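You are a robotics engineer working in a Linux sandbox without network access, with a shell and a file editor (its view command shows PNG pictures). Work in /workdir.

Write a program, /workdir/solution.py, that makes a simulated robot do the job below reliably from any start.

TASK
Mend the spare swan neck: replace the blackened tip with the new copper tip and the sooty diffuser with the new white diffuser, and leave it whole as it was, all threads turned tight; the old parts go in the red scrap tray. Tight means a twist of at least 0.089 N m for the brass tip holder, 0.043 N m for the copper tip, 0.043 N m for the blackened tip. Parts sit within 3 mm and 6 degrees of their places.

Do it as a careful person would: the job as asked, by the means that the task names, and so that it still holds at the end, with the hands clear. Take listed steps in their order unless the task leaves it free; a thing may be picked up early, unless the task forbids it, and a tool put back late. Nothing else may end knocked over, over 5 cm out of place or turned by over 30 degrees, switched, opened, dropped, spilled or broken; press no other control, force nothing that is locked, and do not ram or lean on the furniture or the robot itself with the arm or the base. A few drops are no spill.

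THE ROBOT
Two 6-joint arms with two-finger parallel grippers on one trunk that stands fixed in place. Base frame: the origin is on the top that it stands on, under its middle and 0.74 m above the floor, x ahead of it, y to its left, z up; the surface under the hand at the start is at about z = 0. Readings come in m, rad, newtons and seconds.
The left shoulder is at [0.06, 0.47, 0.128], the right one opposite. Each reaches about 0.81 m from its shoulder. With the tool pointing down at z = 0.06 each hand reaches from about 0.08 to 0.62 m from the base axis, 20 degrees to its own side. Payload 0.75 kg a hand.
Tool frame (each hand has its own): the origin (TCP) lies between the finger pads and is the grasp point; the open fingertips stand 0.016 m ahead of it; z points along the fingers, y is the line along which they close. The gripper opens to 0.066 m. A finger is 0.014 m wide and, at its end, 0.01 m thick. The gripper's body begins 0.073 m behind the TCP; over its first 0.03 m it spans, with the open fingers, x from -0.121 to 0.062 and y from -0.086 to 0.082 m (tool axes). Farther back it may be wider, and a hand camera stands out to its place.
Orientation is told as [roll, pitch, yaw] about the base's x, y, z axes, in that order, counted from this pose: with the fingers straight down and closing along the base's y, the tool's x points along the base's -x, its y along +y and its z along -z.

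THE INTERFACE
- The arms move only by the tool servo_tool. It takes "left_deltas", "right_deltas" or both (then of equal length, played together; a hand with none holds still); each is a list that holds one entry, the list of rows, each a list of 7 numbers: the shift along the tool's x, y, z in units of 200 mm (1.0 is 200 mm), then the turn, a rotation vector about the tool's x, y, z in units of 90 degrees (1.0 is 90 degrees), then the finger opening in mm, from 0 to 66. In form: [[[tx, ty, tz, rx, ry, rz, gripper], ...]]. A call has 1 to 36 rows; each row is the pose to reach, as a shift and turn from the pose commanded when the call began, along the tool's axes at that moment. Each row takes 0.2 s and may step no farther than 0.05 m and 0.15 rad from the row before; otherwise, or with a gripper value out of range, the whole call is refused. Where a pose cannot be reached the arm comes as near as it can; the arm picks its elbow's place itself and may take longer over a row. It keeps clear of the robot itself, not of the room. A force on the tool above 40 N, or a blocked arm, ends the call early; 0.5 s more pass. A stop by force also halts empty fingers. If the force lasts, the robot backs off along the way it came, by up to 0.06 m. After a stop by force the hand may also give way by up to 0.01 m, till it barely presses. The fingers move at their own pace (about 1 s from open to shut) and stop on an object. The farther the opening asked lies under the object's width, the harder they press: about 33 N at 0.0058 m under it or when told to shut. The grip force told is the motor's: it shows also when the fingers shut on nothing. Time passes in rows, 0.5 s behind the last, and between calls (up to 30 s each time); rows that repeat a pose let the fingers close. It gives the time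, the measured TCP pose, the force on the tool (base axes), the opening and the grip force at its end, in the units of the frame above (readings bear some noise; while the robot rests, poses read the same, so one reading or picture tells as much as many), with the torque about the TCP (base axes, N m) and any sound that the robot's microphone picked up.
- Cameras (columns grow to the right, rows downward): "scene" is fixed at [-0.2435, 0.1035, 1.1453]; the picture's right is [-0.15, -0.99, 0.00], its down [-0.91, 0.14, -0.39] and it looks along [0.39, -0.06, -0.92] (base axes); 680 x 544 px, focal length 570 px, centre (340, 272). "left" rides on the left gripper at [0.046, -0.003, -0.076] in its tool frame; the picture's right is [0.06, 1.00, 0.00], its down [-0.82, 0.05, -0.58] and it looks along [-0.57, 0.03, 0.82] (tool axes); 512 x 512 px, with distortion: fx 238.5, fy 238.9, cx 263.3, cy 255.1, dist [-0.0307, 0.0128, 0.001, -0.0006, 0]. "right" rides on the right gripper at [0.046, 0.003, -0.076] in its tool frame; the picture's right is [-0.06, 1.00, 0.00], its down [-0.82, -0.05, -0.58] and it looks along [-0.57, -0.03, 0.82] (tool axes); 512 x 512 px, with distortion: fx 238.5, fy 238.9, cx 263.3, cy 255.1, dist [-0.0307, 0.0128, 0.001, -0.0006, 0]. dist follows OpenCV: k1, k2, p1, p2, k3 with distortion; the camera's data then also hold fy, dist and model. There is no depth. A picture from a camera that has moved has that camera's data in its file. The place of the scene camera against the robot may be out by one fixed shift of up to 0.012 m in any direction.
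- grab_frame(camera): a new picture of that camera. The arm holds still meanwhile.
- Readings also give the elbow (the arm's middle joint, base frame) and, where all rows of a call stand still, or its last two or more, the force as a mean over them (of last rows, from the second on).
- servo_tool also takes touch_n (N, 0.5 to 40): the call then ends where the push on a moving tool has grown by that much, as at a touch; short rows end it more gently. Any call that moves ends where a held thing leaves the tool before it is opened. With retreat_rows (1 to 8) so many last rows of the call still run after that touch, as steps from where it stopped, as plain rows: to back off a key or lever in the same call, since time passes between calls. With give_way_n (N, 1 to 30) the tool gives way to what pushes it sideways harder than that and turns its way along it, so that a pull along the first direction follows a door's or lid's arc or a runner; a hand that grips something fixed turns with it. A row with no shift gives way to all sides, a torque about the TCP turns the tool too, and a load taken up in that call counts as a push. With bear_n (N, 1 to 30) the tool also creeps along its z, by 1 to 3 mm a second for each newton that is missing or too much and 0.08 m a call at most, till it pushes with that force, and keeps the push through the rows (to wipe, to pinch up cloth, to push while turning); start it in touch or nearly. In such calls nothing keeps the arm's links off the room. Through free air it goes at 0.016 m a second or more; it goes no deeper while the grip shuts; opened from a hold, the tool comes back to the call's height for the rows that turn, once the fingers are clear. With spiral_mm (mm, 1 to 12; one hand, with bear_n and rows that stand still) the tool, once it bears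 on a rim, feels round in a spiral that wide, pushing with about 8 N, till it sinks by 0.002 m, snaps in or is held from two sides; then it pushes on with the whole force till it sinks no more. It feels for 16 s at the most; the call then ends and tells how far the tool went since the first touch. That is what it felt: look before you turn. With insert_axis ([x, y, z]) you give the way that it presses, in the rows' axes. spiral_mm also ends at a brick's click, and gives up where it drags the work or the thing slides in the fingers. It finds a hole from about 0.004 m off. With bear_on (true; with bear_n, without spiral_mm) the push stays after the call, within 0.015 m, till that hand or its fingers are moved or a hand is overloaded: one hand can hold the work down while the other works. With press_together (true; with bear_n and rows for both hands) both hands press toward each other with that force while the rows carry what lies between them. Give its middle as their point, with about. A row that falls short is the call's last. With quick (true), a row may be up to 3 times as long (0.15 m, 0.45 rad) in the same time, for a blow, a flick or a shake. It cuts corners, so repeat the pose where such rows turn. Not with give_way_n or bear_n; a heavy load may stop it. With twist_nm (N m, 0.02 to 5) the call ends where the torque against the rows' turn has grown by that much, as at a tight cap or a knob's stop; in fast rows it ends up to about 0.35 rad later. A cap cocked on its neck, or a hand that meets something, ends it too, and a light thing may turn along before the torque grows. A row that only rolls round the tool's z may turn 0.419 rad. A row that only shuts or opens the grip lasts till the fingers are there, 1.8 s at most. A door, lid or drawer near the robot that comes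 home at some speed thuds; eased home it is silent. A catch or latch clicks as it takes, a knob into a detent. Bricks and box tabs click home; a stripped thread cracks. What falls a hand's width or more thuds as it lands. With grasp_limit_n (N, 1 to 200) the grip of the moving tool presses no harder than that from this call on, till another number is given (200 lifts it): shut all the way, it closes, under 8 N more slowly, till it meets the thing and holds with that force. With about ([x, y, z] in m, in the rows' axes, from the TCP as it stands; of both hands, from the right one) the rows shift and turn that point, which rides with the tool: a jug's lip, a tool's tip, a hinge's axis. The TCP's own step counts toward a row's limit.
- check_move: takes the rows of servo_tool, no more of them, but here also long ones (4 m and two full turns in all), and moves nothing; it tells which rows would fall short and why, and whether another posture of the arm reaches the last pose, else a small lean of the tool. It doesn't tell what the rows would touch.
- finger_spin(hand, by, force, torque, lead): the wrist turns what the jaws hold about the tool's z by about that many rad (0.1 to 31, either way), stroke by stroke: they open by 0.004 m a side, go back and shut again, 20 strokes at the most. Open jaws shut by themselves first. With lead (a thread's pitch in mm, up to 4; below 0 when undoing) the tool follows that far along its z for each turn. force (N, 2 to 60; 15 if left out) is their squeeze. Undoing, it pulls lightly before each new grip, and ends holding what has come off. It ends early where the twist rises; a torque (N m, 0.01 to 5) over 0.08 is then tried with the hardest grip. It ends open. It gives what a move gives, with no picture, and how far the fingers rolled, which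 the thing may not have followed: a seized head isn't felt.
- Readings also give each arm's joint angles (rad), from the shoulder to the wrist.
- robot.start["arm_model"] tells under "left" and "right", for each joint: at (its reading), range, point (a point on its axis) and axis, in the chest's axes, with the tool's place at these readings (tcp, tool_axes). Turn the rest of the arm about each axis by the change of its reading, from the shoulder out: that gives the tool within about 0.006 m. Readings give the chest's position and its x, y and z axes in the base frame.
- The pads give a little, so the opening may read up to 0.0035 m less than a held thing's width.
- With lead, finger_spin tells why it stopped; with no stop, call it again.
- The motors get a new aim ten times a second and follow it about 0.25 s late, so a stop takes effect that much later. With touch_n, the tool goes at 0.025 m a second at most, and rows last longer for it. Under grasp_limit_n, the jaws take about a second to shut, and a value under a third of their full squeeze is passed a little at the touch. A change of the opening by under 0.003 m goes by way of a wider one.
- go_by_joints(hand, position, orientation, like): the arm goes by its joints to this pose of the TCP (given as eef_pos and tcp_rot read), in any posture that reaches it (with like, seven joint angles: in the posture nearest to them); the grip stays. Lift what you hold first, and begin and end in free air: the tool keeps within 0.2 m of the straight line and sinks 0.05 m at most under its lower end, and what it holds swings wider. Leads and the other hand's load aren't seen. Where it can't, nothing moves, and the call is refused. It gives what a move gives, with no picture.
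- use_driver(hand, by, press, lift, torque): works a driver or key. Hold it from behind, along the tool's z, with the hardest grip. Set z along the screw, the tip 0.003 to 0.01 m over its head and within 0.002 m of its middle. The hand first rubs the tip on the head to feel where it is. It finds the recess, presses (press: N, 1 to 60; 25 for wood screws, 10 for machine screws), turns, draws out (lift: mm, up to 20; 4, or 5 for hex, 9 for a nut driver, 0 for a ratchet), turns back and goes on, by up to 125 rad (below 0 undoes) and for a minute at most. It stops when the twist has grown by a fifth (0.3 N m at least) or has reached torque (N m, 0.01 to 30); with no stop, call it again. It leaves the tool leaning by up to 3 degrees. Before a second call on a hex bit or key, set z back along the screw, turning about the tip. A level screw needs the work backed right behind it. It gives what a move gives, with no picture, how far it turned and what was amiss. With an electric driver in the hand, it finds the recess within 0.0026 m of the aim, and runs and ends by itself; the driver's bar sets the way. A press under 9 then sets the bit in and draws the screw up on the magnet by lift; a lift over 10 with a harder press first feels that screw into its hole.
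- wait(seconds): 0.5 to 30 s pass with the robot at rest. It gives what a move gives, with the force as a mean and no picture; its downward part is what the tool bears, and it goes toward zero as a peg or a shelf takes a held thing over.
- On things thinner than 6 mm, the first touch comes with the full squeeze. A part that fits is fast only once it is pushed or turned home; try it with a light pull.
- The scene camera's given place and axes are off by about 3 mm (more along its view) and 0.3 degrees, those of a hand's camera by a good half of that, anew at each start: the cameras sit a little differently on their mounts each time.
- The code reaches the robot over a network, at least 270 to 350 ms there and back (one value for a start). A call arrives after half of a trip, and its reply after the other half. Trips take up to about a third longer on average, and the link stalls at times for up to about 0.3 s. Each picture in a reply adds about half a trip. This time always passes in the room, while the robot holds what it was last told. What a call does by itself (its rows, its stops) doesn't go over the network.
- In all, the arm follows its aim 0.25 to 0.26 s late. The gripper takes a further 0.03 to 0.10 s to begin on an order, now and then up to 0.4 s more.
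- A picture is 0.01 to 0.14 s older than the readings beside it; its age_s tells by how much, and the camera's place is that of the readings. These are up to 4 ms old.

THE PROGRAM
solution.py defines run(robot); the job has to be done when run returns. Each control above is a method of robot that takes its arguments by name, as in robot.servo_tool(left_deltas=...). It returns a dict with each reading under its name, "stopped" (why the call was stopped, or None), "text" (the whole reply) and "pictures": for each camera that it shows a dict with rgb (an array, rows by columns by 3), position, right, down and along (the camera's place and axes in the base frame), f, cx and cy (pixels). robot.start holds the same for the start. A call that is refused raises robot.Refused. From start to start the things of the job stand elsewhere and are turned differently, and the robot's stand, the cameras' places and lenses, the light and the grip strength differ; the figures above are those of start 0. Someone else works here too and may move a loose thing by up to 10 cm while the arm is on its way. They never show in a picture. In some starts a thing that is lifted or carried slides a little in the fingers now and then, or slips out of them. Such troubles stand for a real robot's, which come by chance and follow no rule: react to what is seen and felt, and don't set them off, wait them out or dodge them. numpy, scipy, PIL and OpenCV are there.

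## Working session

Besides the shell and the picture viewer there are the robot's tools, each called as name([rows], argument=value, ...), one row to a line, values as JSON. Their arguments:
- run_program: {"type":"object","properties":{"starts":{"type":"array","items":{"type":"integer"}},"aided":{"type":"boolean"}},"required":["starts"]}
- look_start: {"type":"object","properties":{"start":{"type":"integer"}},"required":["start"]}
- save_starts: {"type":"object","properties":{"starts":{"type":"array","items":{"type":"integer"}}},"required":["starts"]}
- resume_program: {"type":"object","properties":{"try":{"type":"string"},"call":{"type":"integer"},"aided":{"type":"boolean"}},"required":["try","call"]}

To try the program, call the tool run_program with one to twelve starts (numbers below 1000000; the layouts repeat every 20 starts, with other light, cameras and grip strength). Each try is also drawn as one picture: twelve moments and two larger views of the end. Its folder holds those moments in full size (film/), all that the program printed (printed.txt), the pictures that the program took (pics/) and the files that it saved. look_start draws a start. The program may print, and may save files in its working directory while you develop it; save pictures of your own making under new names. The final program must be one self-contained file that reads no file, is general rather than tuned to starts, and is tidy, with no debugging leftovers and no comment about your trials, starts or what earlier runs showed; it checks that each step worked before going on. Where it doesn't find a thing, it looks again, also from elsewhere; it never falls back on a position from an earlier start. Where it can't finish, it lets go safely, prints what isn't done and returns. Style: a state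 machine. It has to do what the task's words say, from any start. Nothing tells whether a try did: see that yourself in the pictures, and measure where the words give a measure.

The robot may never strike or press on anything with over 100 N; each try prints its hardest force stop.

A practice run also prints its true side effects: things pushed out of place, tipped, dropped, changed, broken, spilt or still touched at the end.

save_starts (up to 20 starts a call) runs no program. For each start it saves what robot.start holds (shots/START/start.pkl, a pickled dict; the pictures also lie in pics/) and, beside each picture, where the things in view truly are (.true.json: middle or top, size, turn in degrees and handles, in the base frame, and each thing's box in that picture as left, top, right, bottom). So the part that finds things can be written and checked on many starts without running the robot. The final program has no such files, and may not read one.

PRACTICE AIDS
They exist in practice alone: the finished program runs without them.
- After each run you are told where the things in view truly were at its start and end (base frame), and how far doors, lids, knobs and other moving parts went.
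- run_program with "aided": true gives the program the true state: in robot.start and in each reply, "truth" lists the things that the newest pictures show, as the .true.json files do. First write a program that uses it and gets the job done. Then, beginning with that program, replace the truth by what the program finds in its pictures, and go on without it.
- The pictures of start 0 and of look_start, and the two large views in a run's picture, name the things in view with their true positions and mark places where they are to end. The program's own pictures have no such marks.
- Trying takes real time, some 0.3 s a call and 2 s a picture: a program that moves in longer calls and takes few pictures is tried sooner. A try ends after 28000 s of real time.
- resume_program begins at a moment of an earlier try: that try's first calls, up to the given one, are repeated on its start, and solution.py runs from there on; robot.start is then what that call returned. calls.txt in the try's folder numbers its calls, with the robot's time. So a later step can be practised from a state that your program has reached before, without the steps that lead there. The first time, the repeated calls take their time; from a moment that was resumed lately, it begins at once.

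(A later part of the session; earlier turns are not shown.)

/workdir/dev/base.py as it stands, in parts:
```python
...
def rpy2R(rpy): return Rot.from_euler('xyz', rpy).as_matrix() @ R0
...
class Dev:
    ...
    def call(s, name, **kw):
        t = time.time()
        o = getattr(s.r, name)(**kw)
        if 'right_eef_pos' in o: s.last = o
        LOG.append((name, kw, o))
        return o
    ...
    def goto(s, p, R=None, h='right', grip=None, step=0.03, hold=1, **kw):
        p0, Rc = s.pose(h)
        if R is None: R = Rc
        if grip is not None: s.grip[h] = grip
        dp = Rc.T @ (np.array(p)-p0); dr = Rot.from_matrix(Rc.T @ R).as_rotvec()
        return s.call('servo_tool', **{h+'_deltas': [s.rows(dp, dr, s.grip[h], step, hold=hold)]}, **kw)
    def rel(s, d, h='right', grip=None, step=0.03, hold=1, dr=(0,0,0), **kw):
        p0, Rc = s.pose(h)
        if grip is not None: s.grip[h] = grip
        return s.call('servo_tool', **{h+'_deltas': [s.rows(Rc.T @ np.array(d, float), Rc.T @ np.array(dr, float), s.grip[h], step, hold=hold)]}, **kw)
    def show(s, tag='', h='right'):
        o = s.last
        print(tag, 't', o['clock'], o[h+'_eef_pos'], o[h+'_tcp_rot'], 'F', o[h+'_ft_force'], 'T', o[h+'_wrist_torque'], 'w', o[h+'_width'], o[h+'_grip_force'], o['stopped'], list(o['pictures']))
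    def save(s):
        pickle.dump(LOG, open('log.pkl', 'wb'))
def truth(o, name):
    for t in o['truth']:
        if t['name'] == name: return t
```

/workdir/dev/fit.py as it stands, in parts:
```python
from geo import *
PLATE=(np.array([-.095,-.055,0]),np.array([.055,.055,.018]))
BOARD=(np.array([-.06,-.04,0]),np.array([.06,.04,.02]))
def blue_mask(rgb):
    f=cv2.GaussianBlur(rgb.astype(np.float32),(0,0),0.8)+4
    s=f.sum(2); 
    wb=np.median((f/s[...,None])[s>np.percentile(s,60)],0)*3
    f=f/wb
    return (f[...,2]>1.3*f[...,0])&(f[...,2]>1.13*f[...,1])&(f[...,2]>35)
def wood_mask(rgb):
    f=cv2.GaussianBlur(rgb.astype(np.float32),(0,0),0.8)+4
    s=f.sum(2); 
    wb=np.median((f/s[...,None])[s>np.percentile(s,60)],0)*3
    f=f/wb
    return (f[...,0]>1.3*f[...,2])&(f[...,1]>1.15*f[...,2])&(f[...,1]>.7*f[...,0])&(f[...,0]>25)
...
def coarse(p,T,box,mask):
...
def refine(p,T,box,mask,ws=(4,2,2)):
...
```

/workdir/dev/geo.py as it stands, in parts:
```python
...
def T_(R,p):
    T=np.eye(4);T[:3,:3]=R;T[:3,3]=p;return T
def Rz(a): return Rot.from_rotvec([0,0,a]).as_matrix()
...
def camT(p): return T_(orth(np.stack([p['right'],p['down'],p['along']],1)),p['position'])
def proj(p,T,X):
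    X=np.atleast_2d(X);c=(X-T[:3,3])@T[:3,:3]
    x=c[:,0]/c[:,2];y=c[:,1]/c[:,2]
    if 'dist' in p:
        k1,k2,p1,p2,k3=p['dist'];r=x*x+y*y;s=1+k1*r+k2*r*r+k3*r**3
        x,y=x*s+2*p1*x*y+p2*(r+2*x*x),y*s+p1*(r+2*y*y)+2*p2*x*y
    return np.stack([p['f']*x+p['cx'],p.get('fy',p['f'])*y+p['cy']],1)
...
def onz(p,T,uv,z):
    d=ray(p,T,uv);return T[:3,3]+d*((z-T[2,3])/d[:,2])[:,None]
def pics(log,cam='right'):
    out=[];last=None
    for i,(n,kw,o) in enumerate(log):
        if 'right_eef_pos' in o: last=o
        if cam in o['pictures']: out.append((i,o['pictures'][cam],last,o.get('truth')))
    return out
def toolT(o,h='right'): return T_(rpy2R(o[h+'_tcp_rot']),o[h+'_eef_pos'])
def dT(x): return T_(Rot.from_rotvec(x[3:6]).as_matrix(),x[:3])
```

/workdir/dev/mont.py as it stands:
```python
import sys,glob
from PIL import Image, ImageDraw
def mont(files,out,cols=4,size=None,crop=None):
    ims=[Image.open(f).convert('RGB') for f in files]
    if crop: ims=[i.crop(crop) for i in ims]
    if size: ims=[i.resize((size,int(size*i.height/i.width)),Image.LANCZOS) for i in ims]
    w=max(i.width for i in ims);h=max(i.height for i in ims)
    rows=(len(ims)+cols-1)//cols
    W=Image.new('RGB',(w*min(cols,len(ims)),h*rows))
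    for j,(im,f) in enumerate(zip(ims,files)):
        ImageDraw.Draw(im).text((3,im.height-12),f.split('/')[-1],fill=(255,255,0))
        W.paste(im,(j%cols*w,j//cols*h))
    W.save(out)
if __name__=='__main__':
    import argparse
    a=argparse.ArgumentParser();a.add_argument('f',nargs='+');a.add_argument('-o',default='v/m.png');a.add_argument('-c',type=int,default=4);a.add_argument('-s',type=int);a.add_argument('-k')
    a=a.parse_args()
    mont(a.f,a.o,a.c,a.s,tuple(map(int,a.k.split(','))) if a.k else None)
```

```bash
cd /workdir; awk 'NR%1==0' runs/004_start0/printed.txt | cut -c1-110 | sed 's/ w 0.*//' | paste - - | cut -c1-170 | sed -n 1,28p; python3 dev/mont.py $(ls runs/004_start2/pics/*right.png | tail -32) -c 8 -s 250
```

```text
arr t 5.3 [0.1973, -0.0887, 0.236] [-0.005, 0.016, 1.202] F [0.1, -4.2, -1.5] T [-0.04, -0.02, 0.0]	wait t 7.2 [0.197, -0.0882, 0.2363] [-0.005, 0.014, 1.202] F [-1.2, -3
wait t 9.0 [0.197, -0.0879, 0.2366] [-0.005, 0.012, 1.203] F [-0.2, -2.9, -1.3] T [-0.04, -0.01, 0.01]	wait t 10.8 [0.1974, -0.0875, 0.2367] [-0.005, 0.012, 1.203] F [-1.
wait t 12.5 [0.1974, -0.0873, 0.2368] [-0.005, 0.01, 1.204] F [-1.5, -2.6, -0.4] T [-0.03, -0.02, 0.0]	step 0 1 t 15.3 [0.1972, -0.0866, 0.2366] [-0.005, 0.01, 1.204] F [
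      [1.229, 0.173, 0.0, 1.321, -0.005, 1.66, 0.024]	step 0 1 t 16.3 [0.1978, -0.0868, 0.2364] [-0.005, 0.012, 1.203] F [-1.2, -3.4, -2.3] T [0.03, 0.0, -0.02]
      [1.227, 0.175, 0.0, 1.319, -0.005, 1.66, 0.024]	step 0 1 t 17.3 [0.1986, -0.0866, 0.2362] [-0.005, 0.012, 1.203] F [-1.1, -4.2, -0.7] T [0.03, -0.04, -0.02] w
      [1.225, 0.175, 0.0, 1.318, -0.005, 1.66, 0.023]	step 0 1 t 18.2 [0.1994, -0.0867, 0.2363] [-0.005, 0.012, 1.203] F [-2.1, -2.4, -1.3] T [-0.03, -0.05, 0.0] w 
      [1.223, 0.176, 0.0, 1.318, -0.005, 1.66, 0.019]	step 0 1 t 19.2 [0.2005, -0.0868, 0.2362] [-0.005, 0.012, 1.203] F [-1.0, -3.0, -1.4] T [-0.02, 0.02, -0.04] w
      [1.222, 0.178, 0.0, 1.318, -0.005, 1.66, 0.017]	step 0 1 t 20.2 [0.2021, -0.0867, 0.2359] [-0.005, 0.012, 1.203] F [-1.4, -2.5, -3.0] T [0.05, -0.07, 0.03] w 
      [1.218, 0.18, 0.0, 1.314, -0.005, 1.66, 0.014]	step 0 -1 t 22.9 [0.2023, -0.0864, 0.2363] [-0.005, 0.01, 1.203] F [-0.5, -0.1, -0.1] T [-0.03, 0.0, -0.02] w 
      [1.218, 0.18, 0.0, 1.312, -0.005, 1.662, 0.014]	step 0 -1 t 23.9 [0.2023, -0.0864, 0.2363] [-0.005, 0.01, 1.203] F [0.0, 0.1, -1.4] T [-0.01, -0.01, -0.01] w 
      [1.218, 0.18, 0.0, 1.312, -0.005, 1.662, 0.014]	step 0 -1 t 24.9 [0.2023, -0.0863, 0.2362] [-0.005, 0.01, 1.203] F [-0.6, -1.1, 0.3] T [0.01, 0.02, -0.04]
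      [1.218, 0.18, 0.0, 1.312, -0.005, 1.662, 0.014]	step 0 -1 t 25.9 [0.2016, -0.086, 0.236] [-0.005, 0.01, 1.203] F [-0.2, -1.4, -1.1] T [0.05, -0.03, 0.04]
      [1.22, 0.18, 0.0, 1.312, -0.003, 1.662, 0.016]	step 0 -1 t 26.9 [0.2003, -0.0856, 0.2363] [-0.005, 0.01, 1.203] F [0.3, 1.5, 0.9] T [0.02, -0.05, 0.01]
      [1.223, 0.18, 0.0, 1.312, -0.003, 1.662, 0.019]	step 0 -1 t 27.9 [0.1996, -0.0851, 0.2359] [-0.005, 0.01, 1.203] F [0.1, 0.1, -0.4] T [0.04, 0.01, -0.01]
      [1.225, 0.18, 0.0, 1.312, -0.003, 1.662, 0.021]	step 1 1 t 30.7 [0.1988, -0.0851, 0.236] [-0.005, 0.012, 1.203] F [0.3, 0.5, 0.2] T [-0.03, 0.02, 0.03]
      [1.227, 0.182, 0.0, 1.312, -0.003, 1.662, 0.023]	step 1 1 t 31.7 [0.1987, -0.085, 0.2359] [-0.005, 0.012, 1.203] F [-0.3, 0.4, 0.4] T [-0.06, 0.03, 0.0]
      [1.227, 0.182, 0.0, 1.312, -0.003, 1.662, 0.023]	step 1 1 t 32.6 [0.1987, -0.0848, 0.2354] [-0.005, 0.014, 1.203] F [-1.3, -2.6, -2.4] T [0.0, -0.01, 0.0]
      [1.227, 0.183, 0.0, 1.312, -0.003, 1.662, 0.023]	step 1 1 t 33.7 [0.1986, -0.0845, 0.2354] [-0.005, 0.013, 1.203] F [-1.5, -4.1, -0.9] T [-0.02, -0.01, 0.01] w
      [1.227, 0.183, 0.0, 1.311, -0.003, 1.662, 0.023]	step 1 1 t 34.6 [0.1988, -0.0828, 0.2347] [-0.003, 0.013, 1.203] F [-0.7, -4.4, -2.0] T [0.06, -0.02, 0.01] w 
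      [1.229, 0.188, 0.0, 1.306, -0.003, 1.662, 0.024]	step 1 1 t 35.7 [0.1988, -0.0826, 0.2349] [-0.003, 0.013, 1.203] F [-0.6, -4.2, -2.8] T [0.08, -0.05, 0.0]
      [1.229, 0.188, 0.0, 1.304, -0.003, 1.662, 0.024]	step 1 -1 t 38.4 [0.1989, -0.082, 0.2348] [-0.003, 0.013, 1.203] F [-1.6, -3.4, -2.7] T [0.04, -0.03, -0.01] w
      [1.229, 0.192, 0.0, 1.302, -0.003, 1.662, 0.024]	step 1 -1 t 39.3 [0.1988, -0.0819, 0.2349] [-0.003, 0.013, 1.203] F [-0.3, -1.7, -0.8] T [0.07, -0.04, 0.0] w 
      [1.229, 0.192, 0.0, 1.3, -0.003, 1.662, 0.024]	step 1 -1 t 40.3 [0.1988, -0.0819, 0.2349] [-0.003, 0.013, 1.203] F [0.1, 2.1, 1.5] T [-0.03, 0.01, 0.01]
      [1.229, 0.192, 0.0, 1.3, -0.003, 1.662, 0.024]	step 1 -1 t 41.3 [0.1984, -0.0825, 0.2336] [-0.004, 0.016, 1.203] F [0.1, 2.6, 1.8] T [-0.08, 0.02, 0.0]
      [1.229, 0.192, 0.0, 1.306, -0.003, 1.662, 0.024]	step 1 -1 t 42.3 [0.1983, -0.0826, 0.2334] [-0.004, 0.016, 1.203] F [1.1, 2.6, 1.5] T [-0.07, -0.05, -0.03] w 
      [1.229, 0.192, 0.0, 1.306, -0.003, 1.662, 0.024]	step 1 -1 t 43.3 [0.1981, -0.0837, 0.2315] [-0.005, 0.023, 1.202] F [1.6, 3.6, 1.0] T [-0.05, 0.01, 0.0]
      [1.229, 0.192, 0.0, 1.312, -0.003, 1.662, 0.024]	step 2 1 t 46.0 [0.1981, -0.084, 0.2313] [-0.005, 0.023, 1.202] F [1.1, 0.2, -0.7] T [0.01, -0.03, 0.02]
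      [1.229, 0.19, 0.0, 1.314, -0.003, 1.66, 0.024]	step 2 1 t 47.0 [0.1981, -0.0841, 0.2314] [-0.005, 0.023, 1.202] F [-0.5, 1.4, -0.5] T [0.11, -0.02, -0.01] w 
```

View /workdir/v/m.png

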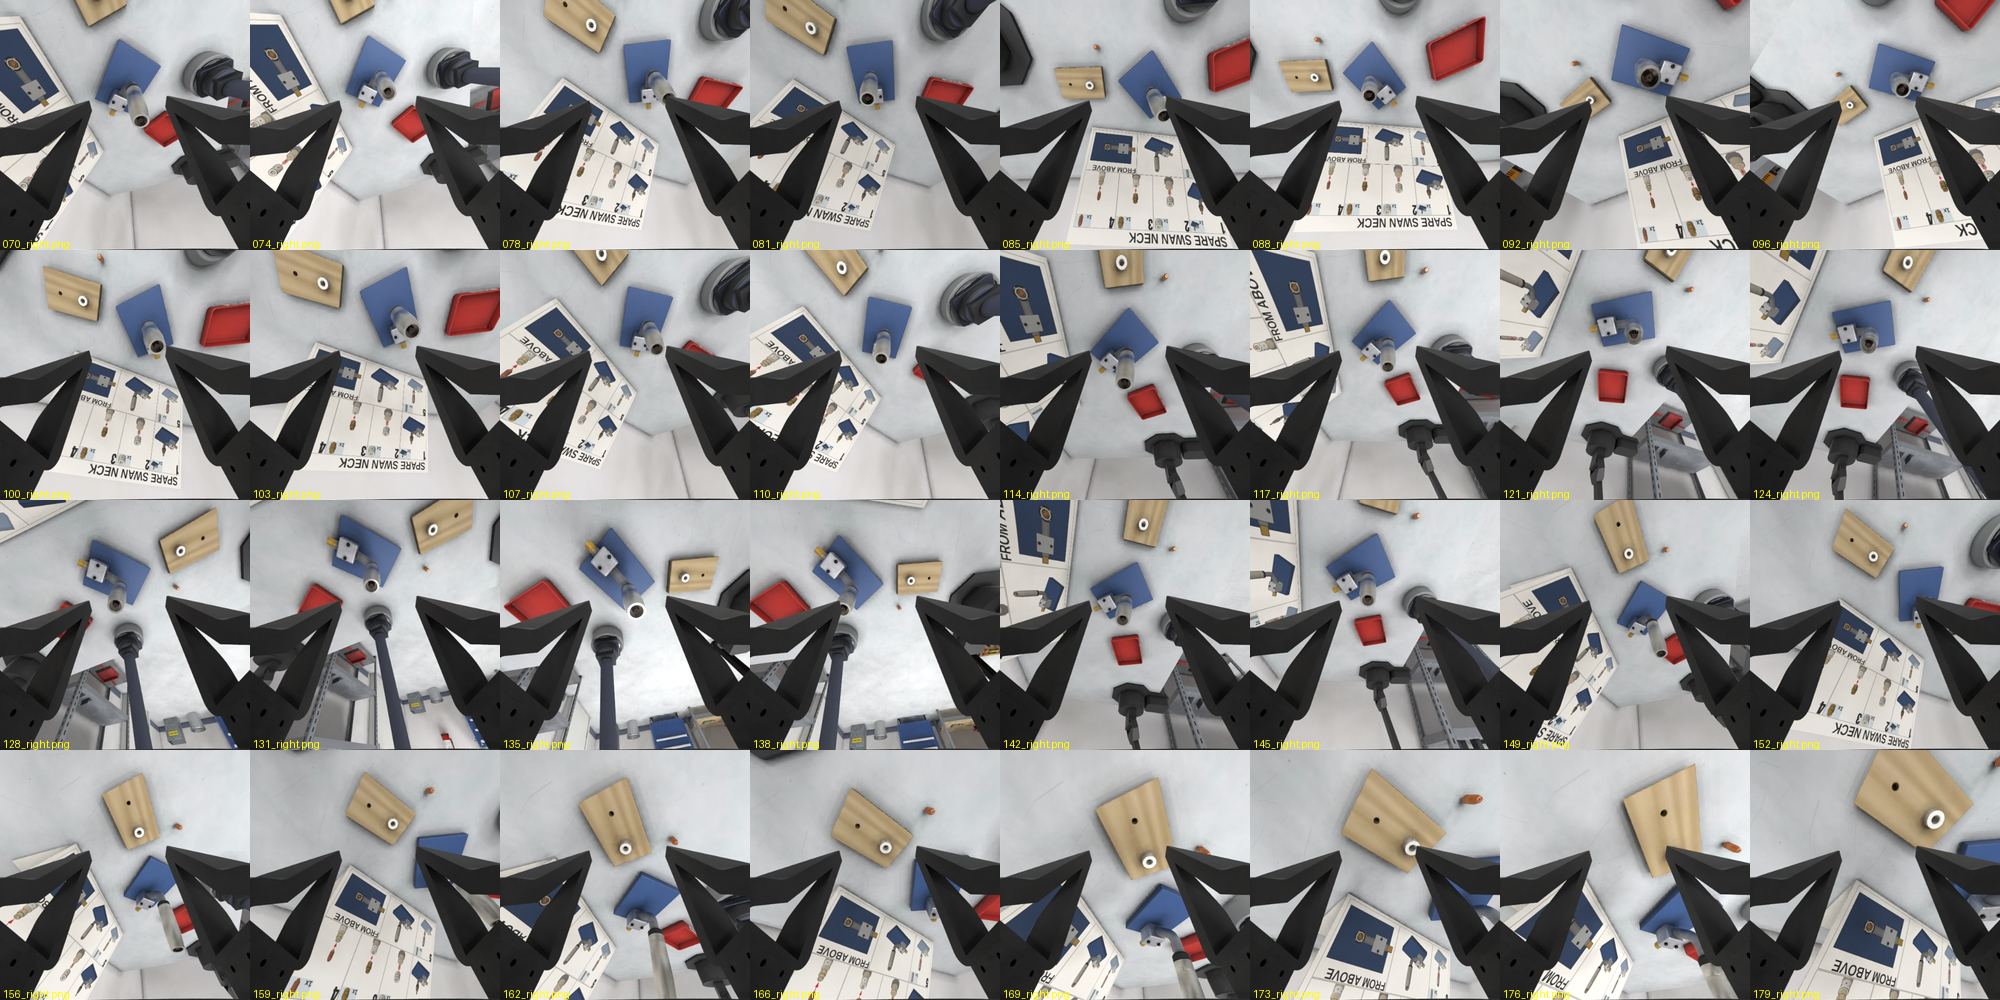

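```bash
cd /workdir/dev; cat > t3.py <<'EOF'
from fit import *
import sys
np.set_printoptions(precision=4,suppress=True,linewidth=200)
def tr_(log,n): return [t for t in log[0][2]['truth'] if t['name']==n][0]
def blob(p,T,X,r,search=6):
    g=p['rgb'].astype(np.float32).mean(2);u=proj(p,T,X)[0];rp=r*p['f']/np.linalg.norm(X-T[:3,3])
    if u.min()<20 or u.max()>490: return None
    dog=cv2.GaussianBlur(g,(0,0),rp*1.3)-cv2.GaussianBlur(g,(0,0),rp*.6)
    x,y=np.round(u).astype(int);w=dog[y-search:y+search+1,x-search:x+search+1];j,i=np.unravel_index(w.argmax(),w.shape)
    c=np.array([x-search+i,y-search+j],float)
    yy,xx=np.mgrid[:512,:512]
    for it in range(3):
        d=np.hypot(xx-c[0],yy-c[1]);ring=(d>rp*1.3+.7)&(d<rp*1.3+1.8);bg=np.median(g[ring]);fg=g[d<rp*.5+.3].mean()
        if bg<fg*1.6 or np.percentile(g[ring],5)<(bg+fg)/2: return None
        wt=np.clip((bg*.8+fg*.2-g)/(bg-fg)/.6,0,1)*(d<rp*1.3+.7);c=np.array([(wt*xx).sum(),(wt*yy).sum()])/wt.sum()
    return c
V=[]
for run in ('004_start0','004_start2'):
    log=pickle.load(open(f'../runs/{run}/log.pkl','rb'))
    s=tr_(log,'nickel gas shroud');H=T_(Rz(np.radians(s['yaw'])),s['centre'][:2]+[0])
    s=tr_(log,'spares board');B=T_(Rz(np.radians(s['yaw'])),s['centre'][:2]+[0])
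    for i,p,o,tr in pics(log)[1:]:
        v=dict(run=run,i=i,p=p,o=o,H=H,B=B)
        try:
            T0=np.linalg.inv(H)@camT(p);m=blue_mask(p['rgb'])
            T=coarse(p,T0,PLATE,m);T,X,q,n,r=refine(p,T,PLATE,m)
        except Exception as e: print(i,'fail');continue
        if len(r)<90: continue
        v['T']=T;v['plate']=(X,q,n)
        v['scr']=[blob(p,T,np.array([-.064,sg*.0135,.068]),.0035) for sg in(1,-1)]
        try:
            m=wood_mask(p['rgb']);Tb=np.linalg.inv(B)@H@T;Tb=coarse(p,Tb,BOARD,m);Tb,X,q,n,r2=refine(p,Tb,BOARD,m)
            if len(r2)>60: v['board']=(X,q,n)
        except Exception as e: r2=[0]
        print(run,i,len(r),np.median(abs(r)).round(2),len(r2),np.median(np.abs(r2)).round(2),[None if c is None else onz(p,T,c,.068)[0,:2] for c in v['scr']])
        V.append(v)
pickle.dump(V,open('V.pkl','wb'))
EOF
python3 t3.py | cut -c1-120 | awk 'NR%3==0'
```

```text
004_start0 24 170 0.07 27 0.07 [None, array([-0.0561, -0.015 ])]
004_start0 48 167 0.07 31 0.05 [None, array([-0.0557, -0.0149])]
004_start0 62 157 0.1 32 0.1 [None, None]
004_start0 71 134 0.11 99 0.17 [None, array([-0.0595, -0.0184])]
004_start0 80 172 0.09 48 0.07 [None, array([-0.06  , -0.0145])]
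004_start0 89 142 0.1 40 0.11 [None, array([-0.0552, -0.0159])]
004_start0 98 122 0.09 61 0.14 [None, array([-0.0531, -0.0152])]
004_start0 107 116 0.09 129 0.21 [array([-0.0531,  0.0114]), None]
004_start0 116 96 0.07 113 0.16 [array([-0.0562,  0.0144]), array([-0.0563, -0.0127])]
004_start0 125 116 0.08 68 0.25 [array([-0.0538,  0.0089]), array([-0.0532, -0.0174])]
004_start0 134 117 0.13 132 0.35 [None, None]
004_start2 16 177 0.09 33 0.09 [array([-0.0574,  0.0153]), array([-0.0573, -0.0117])]
004_start2 40 185 0.08 33 0.07 [array([-0.0574,  0.0146]), None]
004_start2 59 132 0.09 48 0.12 [array([-0.0556,  0.016 ]), None]
004_start2 68 162 0.07 71 0.12 [None, array([-0.0563, -0.0143])]
004_start2 77 206 0.09 74 0.11 [array([-0.0584,  0.0124]), None]
004_start2 86 169 0.09 79 0.09 [array([-0.0559,  0.0142]), None]
004_start2 95 138 0.1 69 0.15 [array([-0.0553,  0.0155]), None]
004_start2 104 158 0.15 52 0.11 [array([-0.0578,  0.0154]), None]
004_start2 113 162 0.1 122 0.18 [array([-0.0614,  0.0131]), array([-0.0614, -0.0137])]
004_start2 122 115 0.12 39 0.12 [array([-0.0578,  0.0175]), None]
004_start2 131 94 0.08 92 1.05 [None, None]
```

```bash
cd /workdir/dev; sed -i 's/-.064,sg\*.0135,.068\]),.0035/-.056,sg*.014,.068]),.0035/; s/if bg<fg\*1.6 or np.percentile(g\[ring\],5)<(bg+fg)\/2/if bg<fg*1.5 or np.percentile(g[ring],15)<(bg+fg)\/2/' t3.py; python3 t3.py > /dev/null; cat > t4.py <<'EOF'
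from fit import *
from scipy.sparse import lil_matrix
np.set_printoptions(precision=5,suppress=True,linewidth=200)
V=pickle.load(open('V.pkl','rb'))
runs=sorted(set(v['run'] for v in V))
print(sum(c is not None for v in V for c in v['scr']),len(V))
# globals: L, h, sx, sy, sz, bL,bW,bh, bias plate, bias board, per run board pose 3
g0=np.array([.15,.018,-.056,.014,.068,.12,.08,.02,0,0]+[0]*3*len(runs))
ng=len(g0)
def resv(v,g,x):
    p=v['p'];T=v['T']@dT(x);X,q,n=v['plate']
    X=(X-[-.02,0,0])*[g[0]/.15,1,g[1]/.018]+[-.02,0,0]
    r=[((proj(p,T,X)-q)*n).sum(1)+g[8]]
    for sg,c in zip((1,-1),v['scr']):
        if c is not None: r.append((proj(p,T,[g[2],sg*g[3],g[4]])[0]-c)*2)
    if 'board' in v:
        X,q,n=v['board'];k=10+3*runs.index(v['run'])
        B=np.linalg.inv(v['H'])@v['B']@T_(Rz(g[k+2]),[g[k],g[k+1],0])
        X=(X*[g[5]/.12,g[6]/.08,g[7]/.02])@B[:3,:3].T+B[:3,3]
        r.append((((proj(p,T,X)-q)*n).sum(1)+g[9])*.5)
    return np.concatenate(r)
def solve(resv,V,g0,iters=15,c=.2):
    g=g0.copy();xs=np.zeros((len(V),6));ng=len(g)
    for it in range(iters):
        S=np.zeros((ng,ng));b=np.zeros(ng);keep=[];al=[]
        for v,x in zip(V,xs):
            r=resv(v,g,x);al.append(r);w=1/np.sqrt(1+(r/c)**2)
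            Jg=np.stack([(resv(v,g+1e-6*e,x)-r)/1e-6 for e in np.eye(ng)],1)*w[:,None]
            Jx=np.stack([(resv(v,g,x+1e-6*e)-r)/1e-6 for e in np.eye(6)],1)*w[:,None];r=r*w
            A=np.linalg.inv(Jx.T@Jx);C=Jg.T@Jx
            S+=Jg.T@Jg-C@A@C.T;b+=Jg.T@r-C@A@Jx.T@r;keep.append((A,C,Jx.T@r))
        S+=np.eye(ng)*1e-3
        dg=-np.linalg.solve(S,b);g+=dg
        for k,(A,C,e) in enumerate(keep): xs[k]-=A@(e+C.T@dg)
    print('med',np.median(abs(np.concatenate(al))));print(g);print(np.sqrt(np.diag(np.linalg.inv(S)))*.15)
    return g,xs
if __name__=='__main__':
    g,xs=solve(resv,V,g0,10)
    for v,x in zip(V,xs): v['T']=v['T']@dT(x)
    pickle.dump(V,open('V2.pkl','wb'))
EOF
time python3 t4.py
```

```text
84 67
med 0.0993460577716551
[ 0.14995  0.01505 -0.06167  0.01404  0.05322  0.11963  0.08119  0.01358 -0.04778  0.77101 -0.0012  -0.00029  0.008   -0.00145  0.00039 -0.00016]
[0.00004 0.0001  0.00005 0.00002 0.00011 0.00017 0.00014 0.0001  0.03503 0.05413 0.00015 0.00004 0.00035 0.00015 0.00004 0.00039]
real	0m5.205s
user	0m4.782s
sys	0m0.619s
```

```bash
cd /workdir/dev; sed -i 's/\.055,\.055,\.018\]/.055,.055,.015]/' fit.py; sed -i 's/-.056,sg\*.014,.068\]/-.0617,sg*.014,.0532]/' t3.py; python3 t3.py >/dev/null; sed -i 's/g0=np.array(\[.15,.018,-.056,.014,.068/g0=np.array([.15,.015,-.0617,.014,.0532/; s/g\[1\]\/.018/g[1]\/.015/; s/if .board. in v:/if 0:/' t4.py; python3 t4.py; cat > t5.py <<'EOF'
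from fit import *
np.set_printoptions(precision=2,suppress=True,linewidth=200)
V=pickle.load(open('V2.pkl','rb'))
ims=[]
for v in V:
    T=v['T'];p=v['p'];A=v['H']@T;B=camT(p)
    X=np.linalg.inv(toolT(v['o']))@B
    A2=A@np.linalg.inv(X);B2=toolT(v['o'])
    if v['run']=='004_start0' and len(ims)<100: print(v['i'],np.array(v['o']['right_joint angles']),(A2[:3,3]-B2[:3,3])*1000,np.degrees(Rot.from_matrix(A[:3,:3]@B[:3,:3].T).as_rotvec()))
    k=4;im=cv2.resize(p['rgb'],None,fx=k,fy=k,interpolation=cv2.INTER_CUBIC)
    for z,rr in ((0.112,.014),(0.196,.0105),(.194,.001)):
        a=np.linspace(0,6.28,40);P=np.c_[rr*np.cos(a),rr*np.sin(a),0*a+z]
        for q in proj(p,T,P): cv2.circle(im,tuple(np.round(q*k+(k-1)/2).astype(int)),0,(0,255,0))
    c=proj(p,T,[0,0,.18])[0]*k
    ims.append(cv2.getRectSubPix(im,(300,300),tuple(c)))
ims=ims[::3][:18]
cv2.imwrite('../v/m.png',np.vstack([np.hstack(ims[i:i+6]) for i in (0,6,12)])[...,::-1])
EOF
python3 t5.py
```

```text
90 67
med 0.09054392980233128
[ 0.15014  0.01438 -0.06175  0.01413  0.05262  0.12     0.08     0.02     0.07348  0.       0.       0.       0.       0.       0.       0.     ]
[0.00005 0.00024 0.00005 0.00002 0.00025 4.74342 4.74342 4.74342 0.04262 4.74342 4.74342 4.74342 4.74342 4.74342 4.74342 4.74342]
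8 [ 1.23  0.17  0.    1.32 -0.01  1.66  0.02] [-5.79 -9.67 -3.58] [ 3.51  4.95 -5.28]
16 [ 1.22  0.18  0.    1.31 -0.01  1.66  0.01] [-5.62 -9.68 -4.05] [ 3.64  5.   -5.32]
24 [ 1.23  0.18  0.    1.31 -0.    1.66  0.02] [-5.33 -9.19 -3.5 ] [ 3.4   5.01 -5.35]
32 [ 1.23  0.19  0.    1.3  -0.    1.66  0.02] [-5.46 -8.9  -3.2 ] [ 3.33  5.02 -5.32]
40 [ 1.23  0.19  0.    1.31 -0.    1.66  0.02] [-5.14 -8.72 -3.18] [ 3.28  5.02 -5.38]
48 [ 1.23  0.19  0.    1.31 -0.    1.67  0.02] [ -4.88 -11.02  -3.94] [ 3.84  5.12 -5.34]
56 [ 1.23  0.19  0.    1.31 -0.    1.66  0.02] [-5.28 -8.65 -3.18] [ 3.27  5.02 -5.34]
59 [ 1.16 -0.01  0.    1.58  0.07  1.5  -0.05] [-6.46 -6.65 -2.4 ] [ 3.25  5.13 -5.6 ]
62 [ 1.13  0.14  0.    1.24  0.09  1.75 -0.05] [ -4.43 -15.54  -5.14] [ 4.85  5.18 -4.86]
65 [ 1.13 -0.05  0.    1.51 -0.    1.59  0.53] [-8.86 -6.77 -3.64] [ 3.66  4.75 -5.09]
68 [ 1.32  0.13  0.    1.29 -0.04  1.68  0.71] [-8.84 -7.56 -2.44] [ 2.56  4.84 -4.87]
71 [ 1.26 -0.02  0.    1.5   0.04  1.66  1.26] [-10.86  -4.71  -1.9 ] [ 2.45  4.45 -5.23]
74 [1.25 0.2  0.   1.14 0.05 1.77 1.26] [-7.91 -1.48 -0.84] [ 1.53  4.75 -4.58]
77 [1.17 0.09 0.   1.43 0.04 1.62 1.77] [-5.95 -2.1  -0.74] [ 2.44  5.1  -5.45]
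80 [1.2  0.08 0.   1.35 0.09 1.72 1.82] [-5.65 -1.69  0.11] [ 1.99  5.22 -5.01]
83 [ 1.22  0.06  0.    1.39 -0.03  1.69  0.92] [-9.09 -6.54 -3.52] [ 3.13  4.58 -4.97]
86 [ 1.16 -0.02  0.    1.49 -0.03  1.56  0.85] [-8.63 -6.24 -4.33] [ 3.61  4.93 -5.1 ]
89 [ 1.19 -0.02  0.    1.44 -0.05  1.64  0.29] [-9.   -8.15 -4.79] [ 3.67  4.7  -4.87]
92 [ 1.33  0.04  0.    1.38 -0.11  1.7   0.41] [-9.97 -8.23 -4.98] [ 2.88  4.59 -4.81]
95 [ 1.25  0.04  0.    1.51 -0.05  1.61 -0.24] [-5.73 -7.42 -4.39] [ 3.03  5.1  -5.61]
98 [ 1.21  0.    0.    1.43 -0.06  1.67 -0.3 ] [ -9.19 -14.89  -8.85] [ 5.15  4.42 -4.82]
101 [ 1.27  0.24  0.    1.14 -0.08  1.8  -0.84] [ -4.89 -11.21  -5.08] [ 3.71  4.66 -4.83]
104 [ 1.29  0.21  0.    1.17 -0.07  1.83 -0.83] [-6.01 -7.45 -3.95] [ 2.73  4.3  -4.68]
107 [ 1.22  0.09  0.    1.36 -0.06  1.68 -1.49] [-12.54 -13.61  -7.92] [ 4.92  3.39 -5.26]
110 [ 1.16  0.18  0.    1.17  0.08  1.81 -1.52] [-3.79 -4.69 -1.71] [ 2.46  4.72 -4.57]
113 [ 1.24  0.3   0.    1.15 -0.09  1.77 -1.87] [-5.45 -4.31 -3.64] [ 2.63  3.98 -5.11]
116 [ 1.2   0.1   0.    1.32 -0.1   1.76 -1.93] [-5.41 -3.96 -5.12] [ 2.98  4.37 -4.87]
119 [ 1.25  0.05  0.    1.38 -0.09  1.76 -0.57] [ -8.18 -13.62  -8.8 ] [ 4.53  4.32 -4.88]
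122 [ 1.17  0.05  0.    1.37  0.09  1.69 -0.62] [ 1.81 -4.55 -1.46] [ 2.21  6.51 -4.99]
125 [ 1.15 -0.22  0.    1.72  0.01  1.61 -0.06] [-11.31  -3.83  -2.82] [ 2.92  4.16 -5.27]
128 [ 1.15 -0.22  0.    1.73  0.    1.62  0.55] [-14.01  -4.54  -4.74] [ 3.34  3.67 -5.28]
131 [ 1.08 -0.34  0.    2.02 -0.    1.48 -0.11] [-12.19  -0.85  -2.36] [ 2.78  3.73 -6.22]
134 [ 1.07 -0.36  0.    2.03  0.    1.47  0.46] [-11.91  -0.13  -2.59] [ 2.91  3.95 -6.19]
137 [ 1.18 -0.36  0.    2.23  0.    1.26 -0.01] [-19.94  -1.85   0.68] [ 1.73  2.78 -8.19]
```

View /workdir/v/m.png

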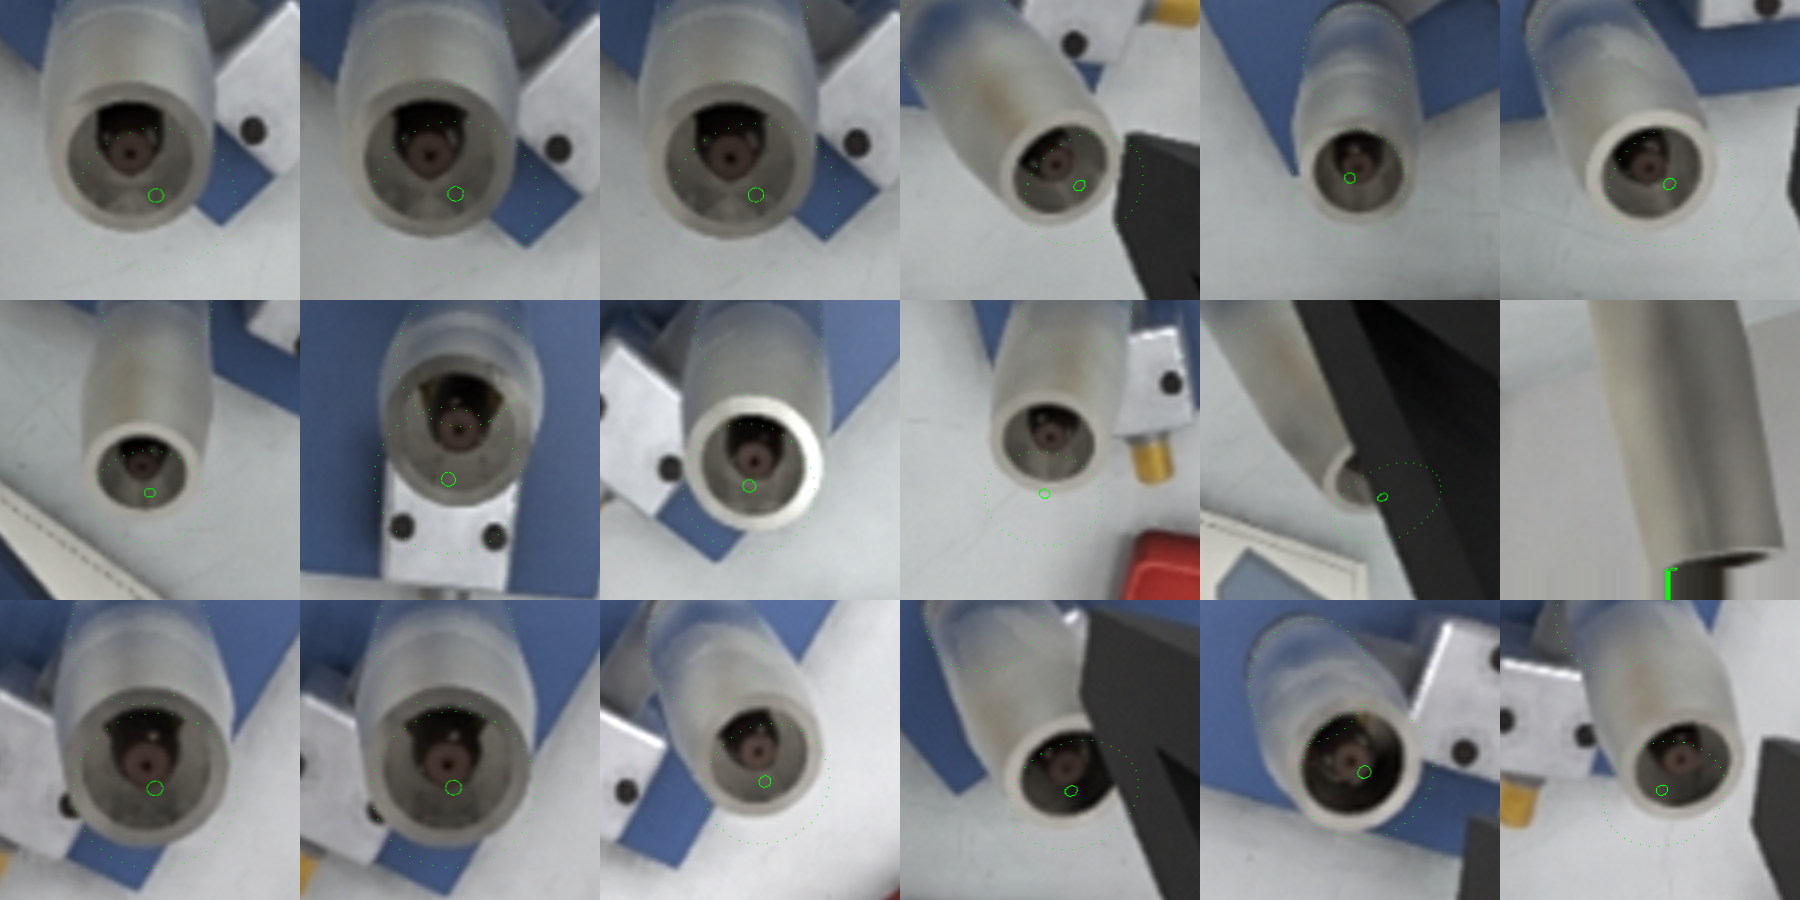

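```bash
cd /workdir/dev; cat > t6.py <<'EOF'
from fit import *
from t4 import solve
np.set_printoptions(precision=5,suppress=True,linewidth=200)
V=pickle.load(open('V2.pkl','rb'))
ims=[]
for v in V:
    p=v['p'];T=v['T'];f=p['rgb'].astype(np.float32);u=proj(p,T,[0,0,.19])[0];v['tip']=None
    if u.max()>480 or u.min()<30: continue
    rp=.003*238/np.linalg.norm(T[:3,3]-[0,0,.194])
    red=np.clip(f[...,0]-f[...,1],0,30)*(f[...,0]<130)*(f[...,1]-f[...,2]<12)
    s=cv2.GaussianBlur(red,(0,0),rp*.7);x,y=np.round(u).astype(int);w=s[y-16:y+17,x-16:x+17];j,i=np.unravel_index(w.argmax(),w.shape)
    if w.max()<9 or w.max()>25: continue
    x+=i-16;y+=j-16
    g=f[...,0];d=cv2.GaussianBlur(g,(0,0),1.8)-cv2.GaussianBlur(g,(0,0),.8);w=d[y-2:y+3,x-2:x+3];j,i=np.unravel_index(w.argmax(),w.shape)
    if min(i,j)==0 or max(i,j)==4 or w.max()<3: continue
    x+=i-2;y+=j-2
    c=np.array([x+.5*(d[y,x-1]-d[y,x+1])/(d[y,x-1]-2*d[y,x]+d[y,x+1]),y+.5*(d[y-1,x]-d[y+1,x])/(d[y-1,x]-2*d[y,x]+d[y+1,x])])
    v['tip']=c
V=[v for v in V if v['tip'] is not None];print(len(V))
pickle.dump(V,open('V3.pkl','wb'))
def mk(free):
  def resv(v,g,x):
    p=dict(v['p']);T=v['T']@dT(x);X,q,n=v['plate']
    if free:
        k=9+4*(v['run'][-1]=='2');p['f']+=g[k]*100;p['fy']+=g[k]*100;p['cx']+=g[k+1]*100;p['cy']+=g[k+2]*100;p['dist']=p['dist']+np.array([g[k+3],0,0,0,0])
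    X=(X-[-.02,0,0])*[g[0]/.15,1,g[1]/.015]+[-.02,0,0]
    r=[((proj(p,T,X)-q)*n).sum(1)+g[8]]
    for sg,c in zip((1,-1),v['scr']):
        if c is not None: r.append((proj(p,T,[g[2],sg*g[3],g[4]])[0]-c)*2)
    r.append((proj(p,T,g[5:8])[0]-v['tip'])*2)
    return np.concatenate(r)
  return resv
for free in (0,1):
    g0=np.array([.15,.015,-.0617,.014,.0532,0,0,.19,0]+[0]*8*free)
    g,xs=solve(mk(free),V,g0,6,c=5)
    for v,x in zip(V,xs): v['T']=v['T']@dT(x)
    g,xs=solve(mk(free),V,g,8)
    print(np.array([mk(free)(v,g,x)[-2:]/2 for v,x in zip(V,xs)]).T.round(1))
EOF
python3 t6.py
```

```text
90 67
22
med 0.10453495037767899
[ 0.15009 -0.00179 -0.0608   0.01383  0.03789  0.00178 -0.00003  0.17298 -0.29769]
[0.00006 0.00088 0.00009 0.00003 0.00085 0.00013 0.00006 0.00085 0.06486]
med 0.08731363919569632
[ 0.15037  0.0033  -0.06133  0.01402  0.04244  0.00152  0.00022  0.17778  0.00269]
[0.00008 0.00097 0.00012 0.00003 0.00094 0.00015 0.00008 0.00095 0.0782 ]
[[ 0. -0.  0.  0.  0.  0.  0.  0.  0. -0. -0. -0.  0.  0. -0. -0. -0. -0.  0. -0.  0. -0.]
 [ 0.  0. -0. -0. -0. -0. -0.  0. -0.  0. -0. -0. -0. -0. -0.  0.  0.  0.  0. -0.  0. -0.]]
med 0.1014516898788832
[ 0.15124  0.00337 -0.06189  0.01423  0.04428  0.00241 -0.00012  0.1799   1.01834 -0.09621  0.00109 -0.04208 -0.00763 -0.04443 -0.00943  0.04117 -0.0167 ]
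[0.00013 0.00076 0.00015 0.00005 0.0008  0.00015 0.00007 0.00085 0.13349 0.01281 0.00325 0.01319 0.00342 0.0063  0.00082 0.00448 0.00096]
med 0.08543352412373806
[ 0.15078  0.00681 -0.06194  0.0142   0.04616  0.00157  0.00022  0.18182  0.57401 -0.03426 -0.01661 -0.01201 -0.0042  -0.02191 -0.00826  0.03616 -0.01397]
[0.00015 0.00094 0.00018 0.00006 0.001   0.00017 0.00008 0.00106 0.16212 0.01688 0.00418 0.01773 0.00454 0.00788 0.00099 0.00539 0.00117]
[[ 0. -0.  0.  0.  0.  0.  0.  0.  0. -0. -0. -0.  0.  0. -0. -0. -0. -0.  0. -0. -0. -0.]
 [ 0. -0. -0. -0. -0.  0. -0.  0. -0.  0. -0.  0. -0. -0.  0.  0.  0.  0.  0. -0. -0.  0.]]
```

```bash
cd /workdir; python3 -c "
import json,numpy as np
o=[];o2=[]
for i in range(20):
    t={x['name']:x for x in json.load(open(f'shots/{i}/pics/000_scene.true.json'))['things']}
    a=np.radians(t['swan neck holder']['yaw']);d=np.array(t['nickel gas shroud']['centre'])-t['swan neck holder']['centre']
    o.append([d[0]*np.cos(a)+d[1]*np.sin(a),-d[0]*np.sin(a)+d[1]*np.cos(a)])
    a=np.radians(t['spares board']['yaw']);d=np.array(t['white diffuser']['centre'])-t['spares board']['centre']
    o2.append([d[0]*np.cos(a)+d[1]*np.sin(a),-d[0]*np.sin(a)+d[1]*np.cos(a)])
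print(np.mean(o,0),np.mean(o2,0))
"
cat dev/base.py - > solution.py <<'EOF'
def run(robot):
    d = Dev(robot)
    sh = np.array(truth(robot.start, 'nickel gas shroud')['centre'])
    def R(yaw, pitch=0, roll=0): return rpy2R([roll, pitch, yaw])
    def pic():
        d.call('wait', seconds=0.5); d.call('grab_frame', camera='right')
    d.goto([0.2, -0.27, 0.30], R(1.5))
    for p, yaw, pit in (([0.2, -0.25, 0.2], 1.57, -0.3), ([0.2, -0.2, 0.16], 1.57, -0.6), ([0.2, -0.16, 0.14], 1.57, -0.9), ([0.2, -0.19, 0.1], 1.57, -0.6),
                        ([0.2, -0.21, 0.08], 1.57, -0.5), ([0.25, -0.19, 0.1], 2.0, -0.6), ([0.14, -0.18, 0.11], 1.0, -0.6), ([0.14, -0.17, 0.15], 1.0, -0.7)):
        d.goto(p, R(yaw, pit)); d.show(); pic()
    for g in (40, 28, 20, 10, 0):
        d.rel([0,0,0], grip=g, hold=4); d.show(); pic()
    d.save()
EOF
```

```text
[ 2.65854257e-02 -1.45241318e-05] [-2.79917115e-02  8.24252939e-05]
```

run_program(starts=[0], aided=true)

```text
start 0: the program ran to its end; ended at 50 s after 40 calls; force stops 0; side effects: none; picture: runs/005_start0/film.png
truly, at the start (base frame, m): swan neck holder middle [0.193, -0.061, 0.075], turned -75.0 degrees; white diffuser middle [0.162, -0.232, 0.028], turned -92.0 degrees; copper tip middle [0.055, -0.324, 0.015], turned 25.0 degrees; nickel gas shroud middle [0.2, -0.087, 0.154], turned -75.0 degrees; red scrap tray top [0.135, 0.139, 0.004], turned -98.0 degrees; spares board middle [0.162, -0.26, 0.013], turned -92.0 degrees
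truly, at the end (base frame, m): swan neck holder middle [0.193, -0.061, 0.075], turned -75.0 degrees; white diffuser middle [0.162, -0.232, 0.028], turned -92.0 degrees; copper tip middle [0.055, -0.324, 0.015], turned 25.0 degrees; nickel gas shroud middle [0.2, -0.087, 0.154], turned -75.0 degrees; red scrap tray top [0.135, 0.139, 0.004], turned -98.0 degrees; spares board middle [0.162, -0.26, 0.013], turned -92.0 degrees; neck leaflet middle [0.44, -0.066, 0.133], turned -90.0 degrees; red scrap tray middle [0.135, 0.139, 0.014], turned -98.0 degrees
 t 5.3 [0.2013, -0.2491, 0.1973] [0.005, -0.283, 1.576] F [2.7, 1.9, 1.9] T [-0.08, 0.03, 0.0] w 0.0661 0.0 None []
 t 8.8 [0.1984, -0.1999, 0.1669] [-0.012, -0.618, 1.576] F [1.0, 0.0, 2.1] T [-0.07, 0.05, 0.05] w 0.0661 0.1 None []
 t 12.1 [0.1994, -0.159, 0.1421] [0.003, -0.897, 1.572] F [0.2, -0.3, 2.2] T [-0.06, 0.03, 0.06] w 0.0661 0.0 None []
 t 15.6 [0.1996, -0.1939, 0.0943] [0.01, -0.595, 1.557] F [-1.3, -2.0, -1.3] T [0.01, -0.03, -0.01] w 0.0661 0.0 None []
 t 18.6 [0.2027, -0.2067, 0.0843] [-0.018, -0.51, 1.579] F [-0.1, -0.2, 1.4] T [0.04, -0.04, -0.05] w 0.0661 0.1 None []
 t 22.2 [0.2464, -0.1921, 0.0941] [0.018, -0.594, 1.991] F [-2.6, -1.4, -0.5] T [0.0, -0.09, -0.03] w 0.0661 0.0 None []
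 t 26.8 [0.1437, -0.1819, 0.1078] [-0.007, -0.586, 0.998] F [0.7, -1.2, -1.8] T [0.1, 0.02, 0.05] w 0.0661 0.0 None []
 t 29.9 [0.1381, -0.1723, 0.1472] [-0.003, -0.695, 1.0] F [1.0, -0.5, -1.8] T [0.1, 0.02, 0.06] w 0.0661 0.1 None []
 t 33.8 [0.138, -0.1718, 0.149] [-0.005, -0.695, 1.0] F [1.3, 1.6, -2.7] T [0.07, 0.02, 0.06] w 0.0399 0.0 None []
 t 37.5 [0.1379, -0.1711, 0.1502] [-0.003, -0.698, 1.0] F [0.4, -0.1, -0.5] T [0.02, 0.03, -0.01] w 0.0282 0.1 None []
 t 41.1 [0.1384, -0.1708, 0.1512] [-0.002, -0.702, 0.998] F [0.2, -0.2, -0.5] T [-0.03, 0.0, -0.03] w 0.0198 0.0 None []
 t 44.8 [0.1378, -0.1701, 0.152] [0.002, -0.707, 0.993] F [-0.3, 0.9, -0.1] T [-0.05, 0.0, -0.04] w 0.01 0.0 None []
 t 48.5 [0.1378, -0.1701, 0.1523] [0.002, -0.707, 0.993] F [1.0, 0.9, -0.8] T [0.09, -0.01, 0.06] w 0.0 25.9 None []
```

```bash
cd /workdir; python3 dev/mont.py $(ls runs/005_start0/pics/*right.png | tail -12) -c 4 -s 480
```

```text
(no output)
```

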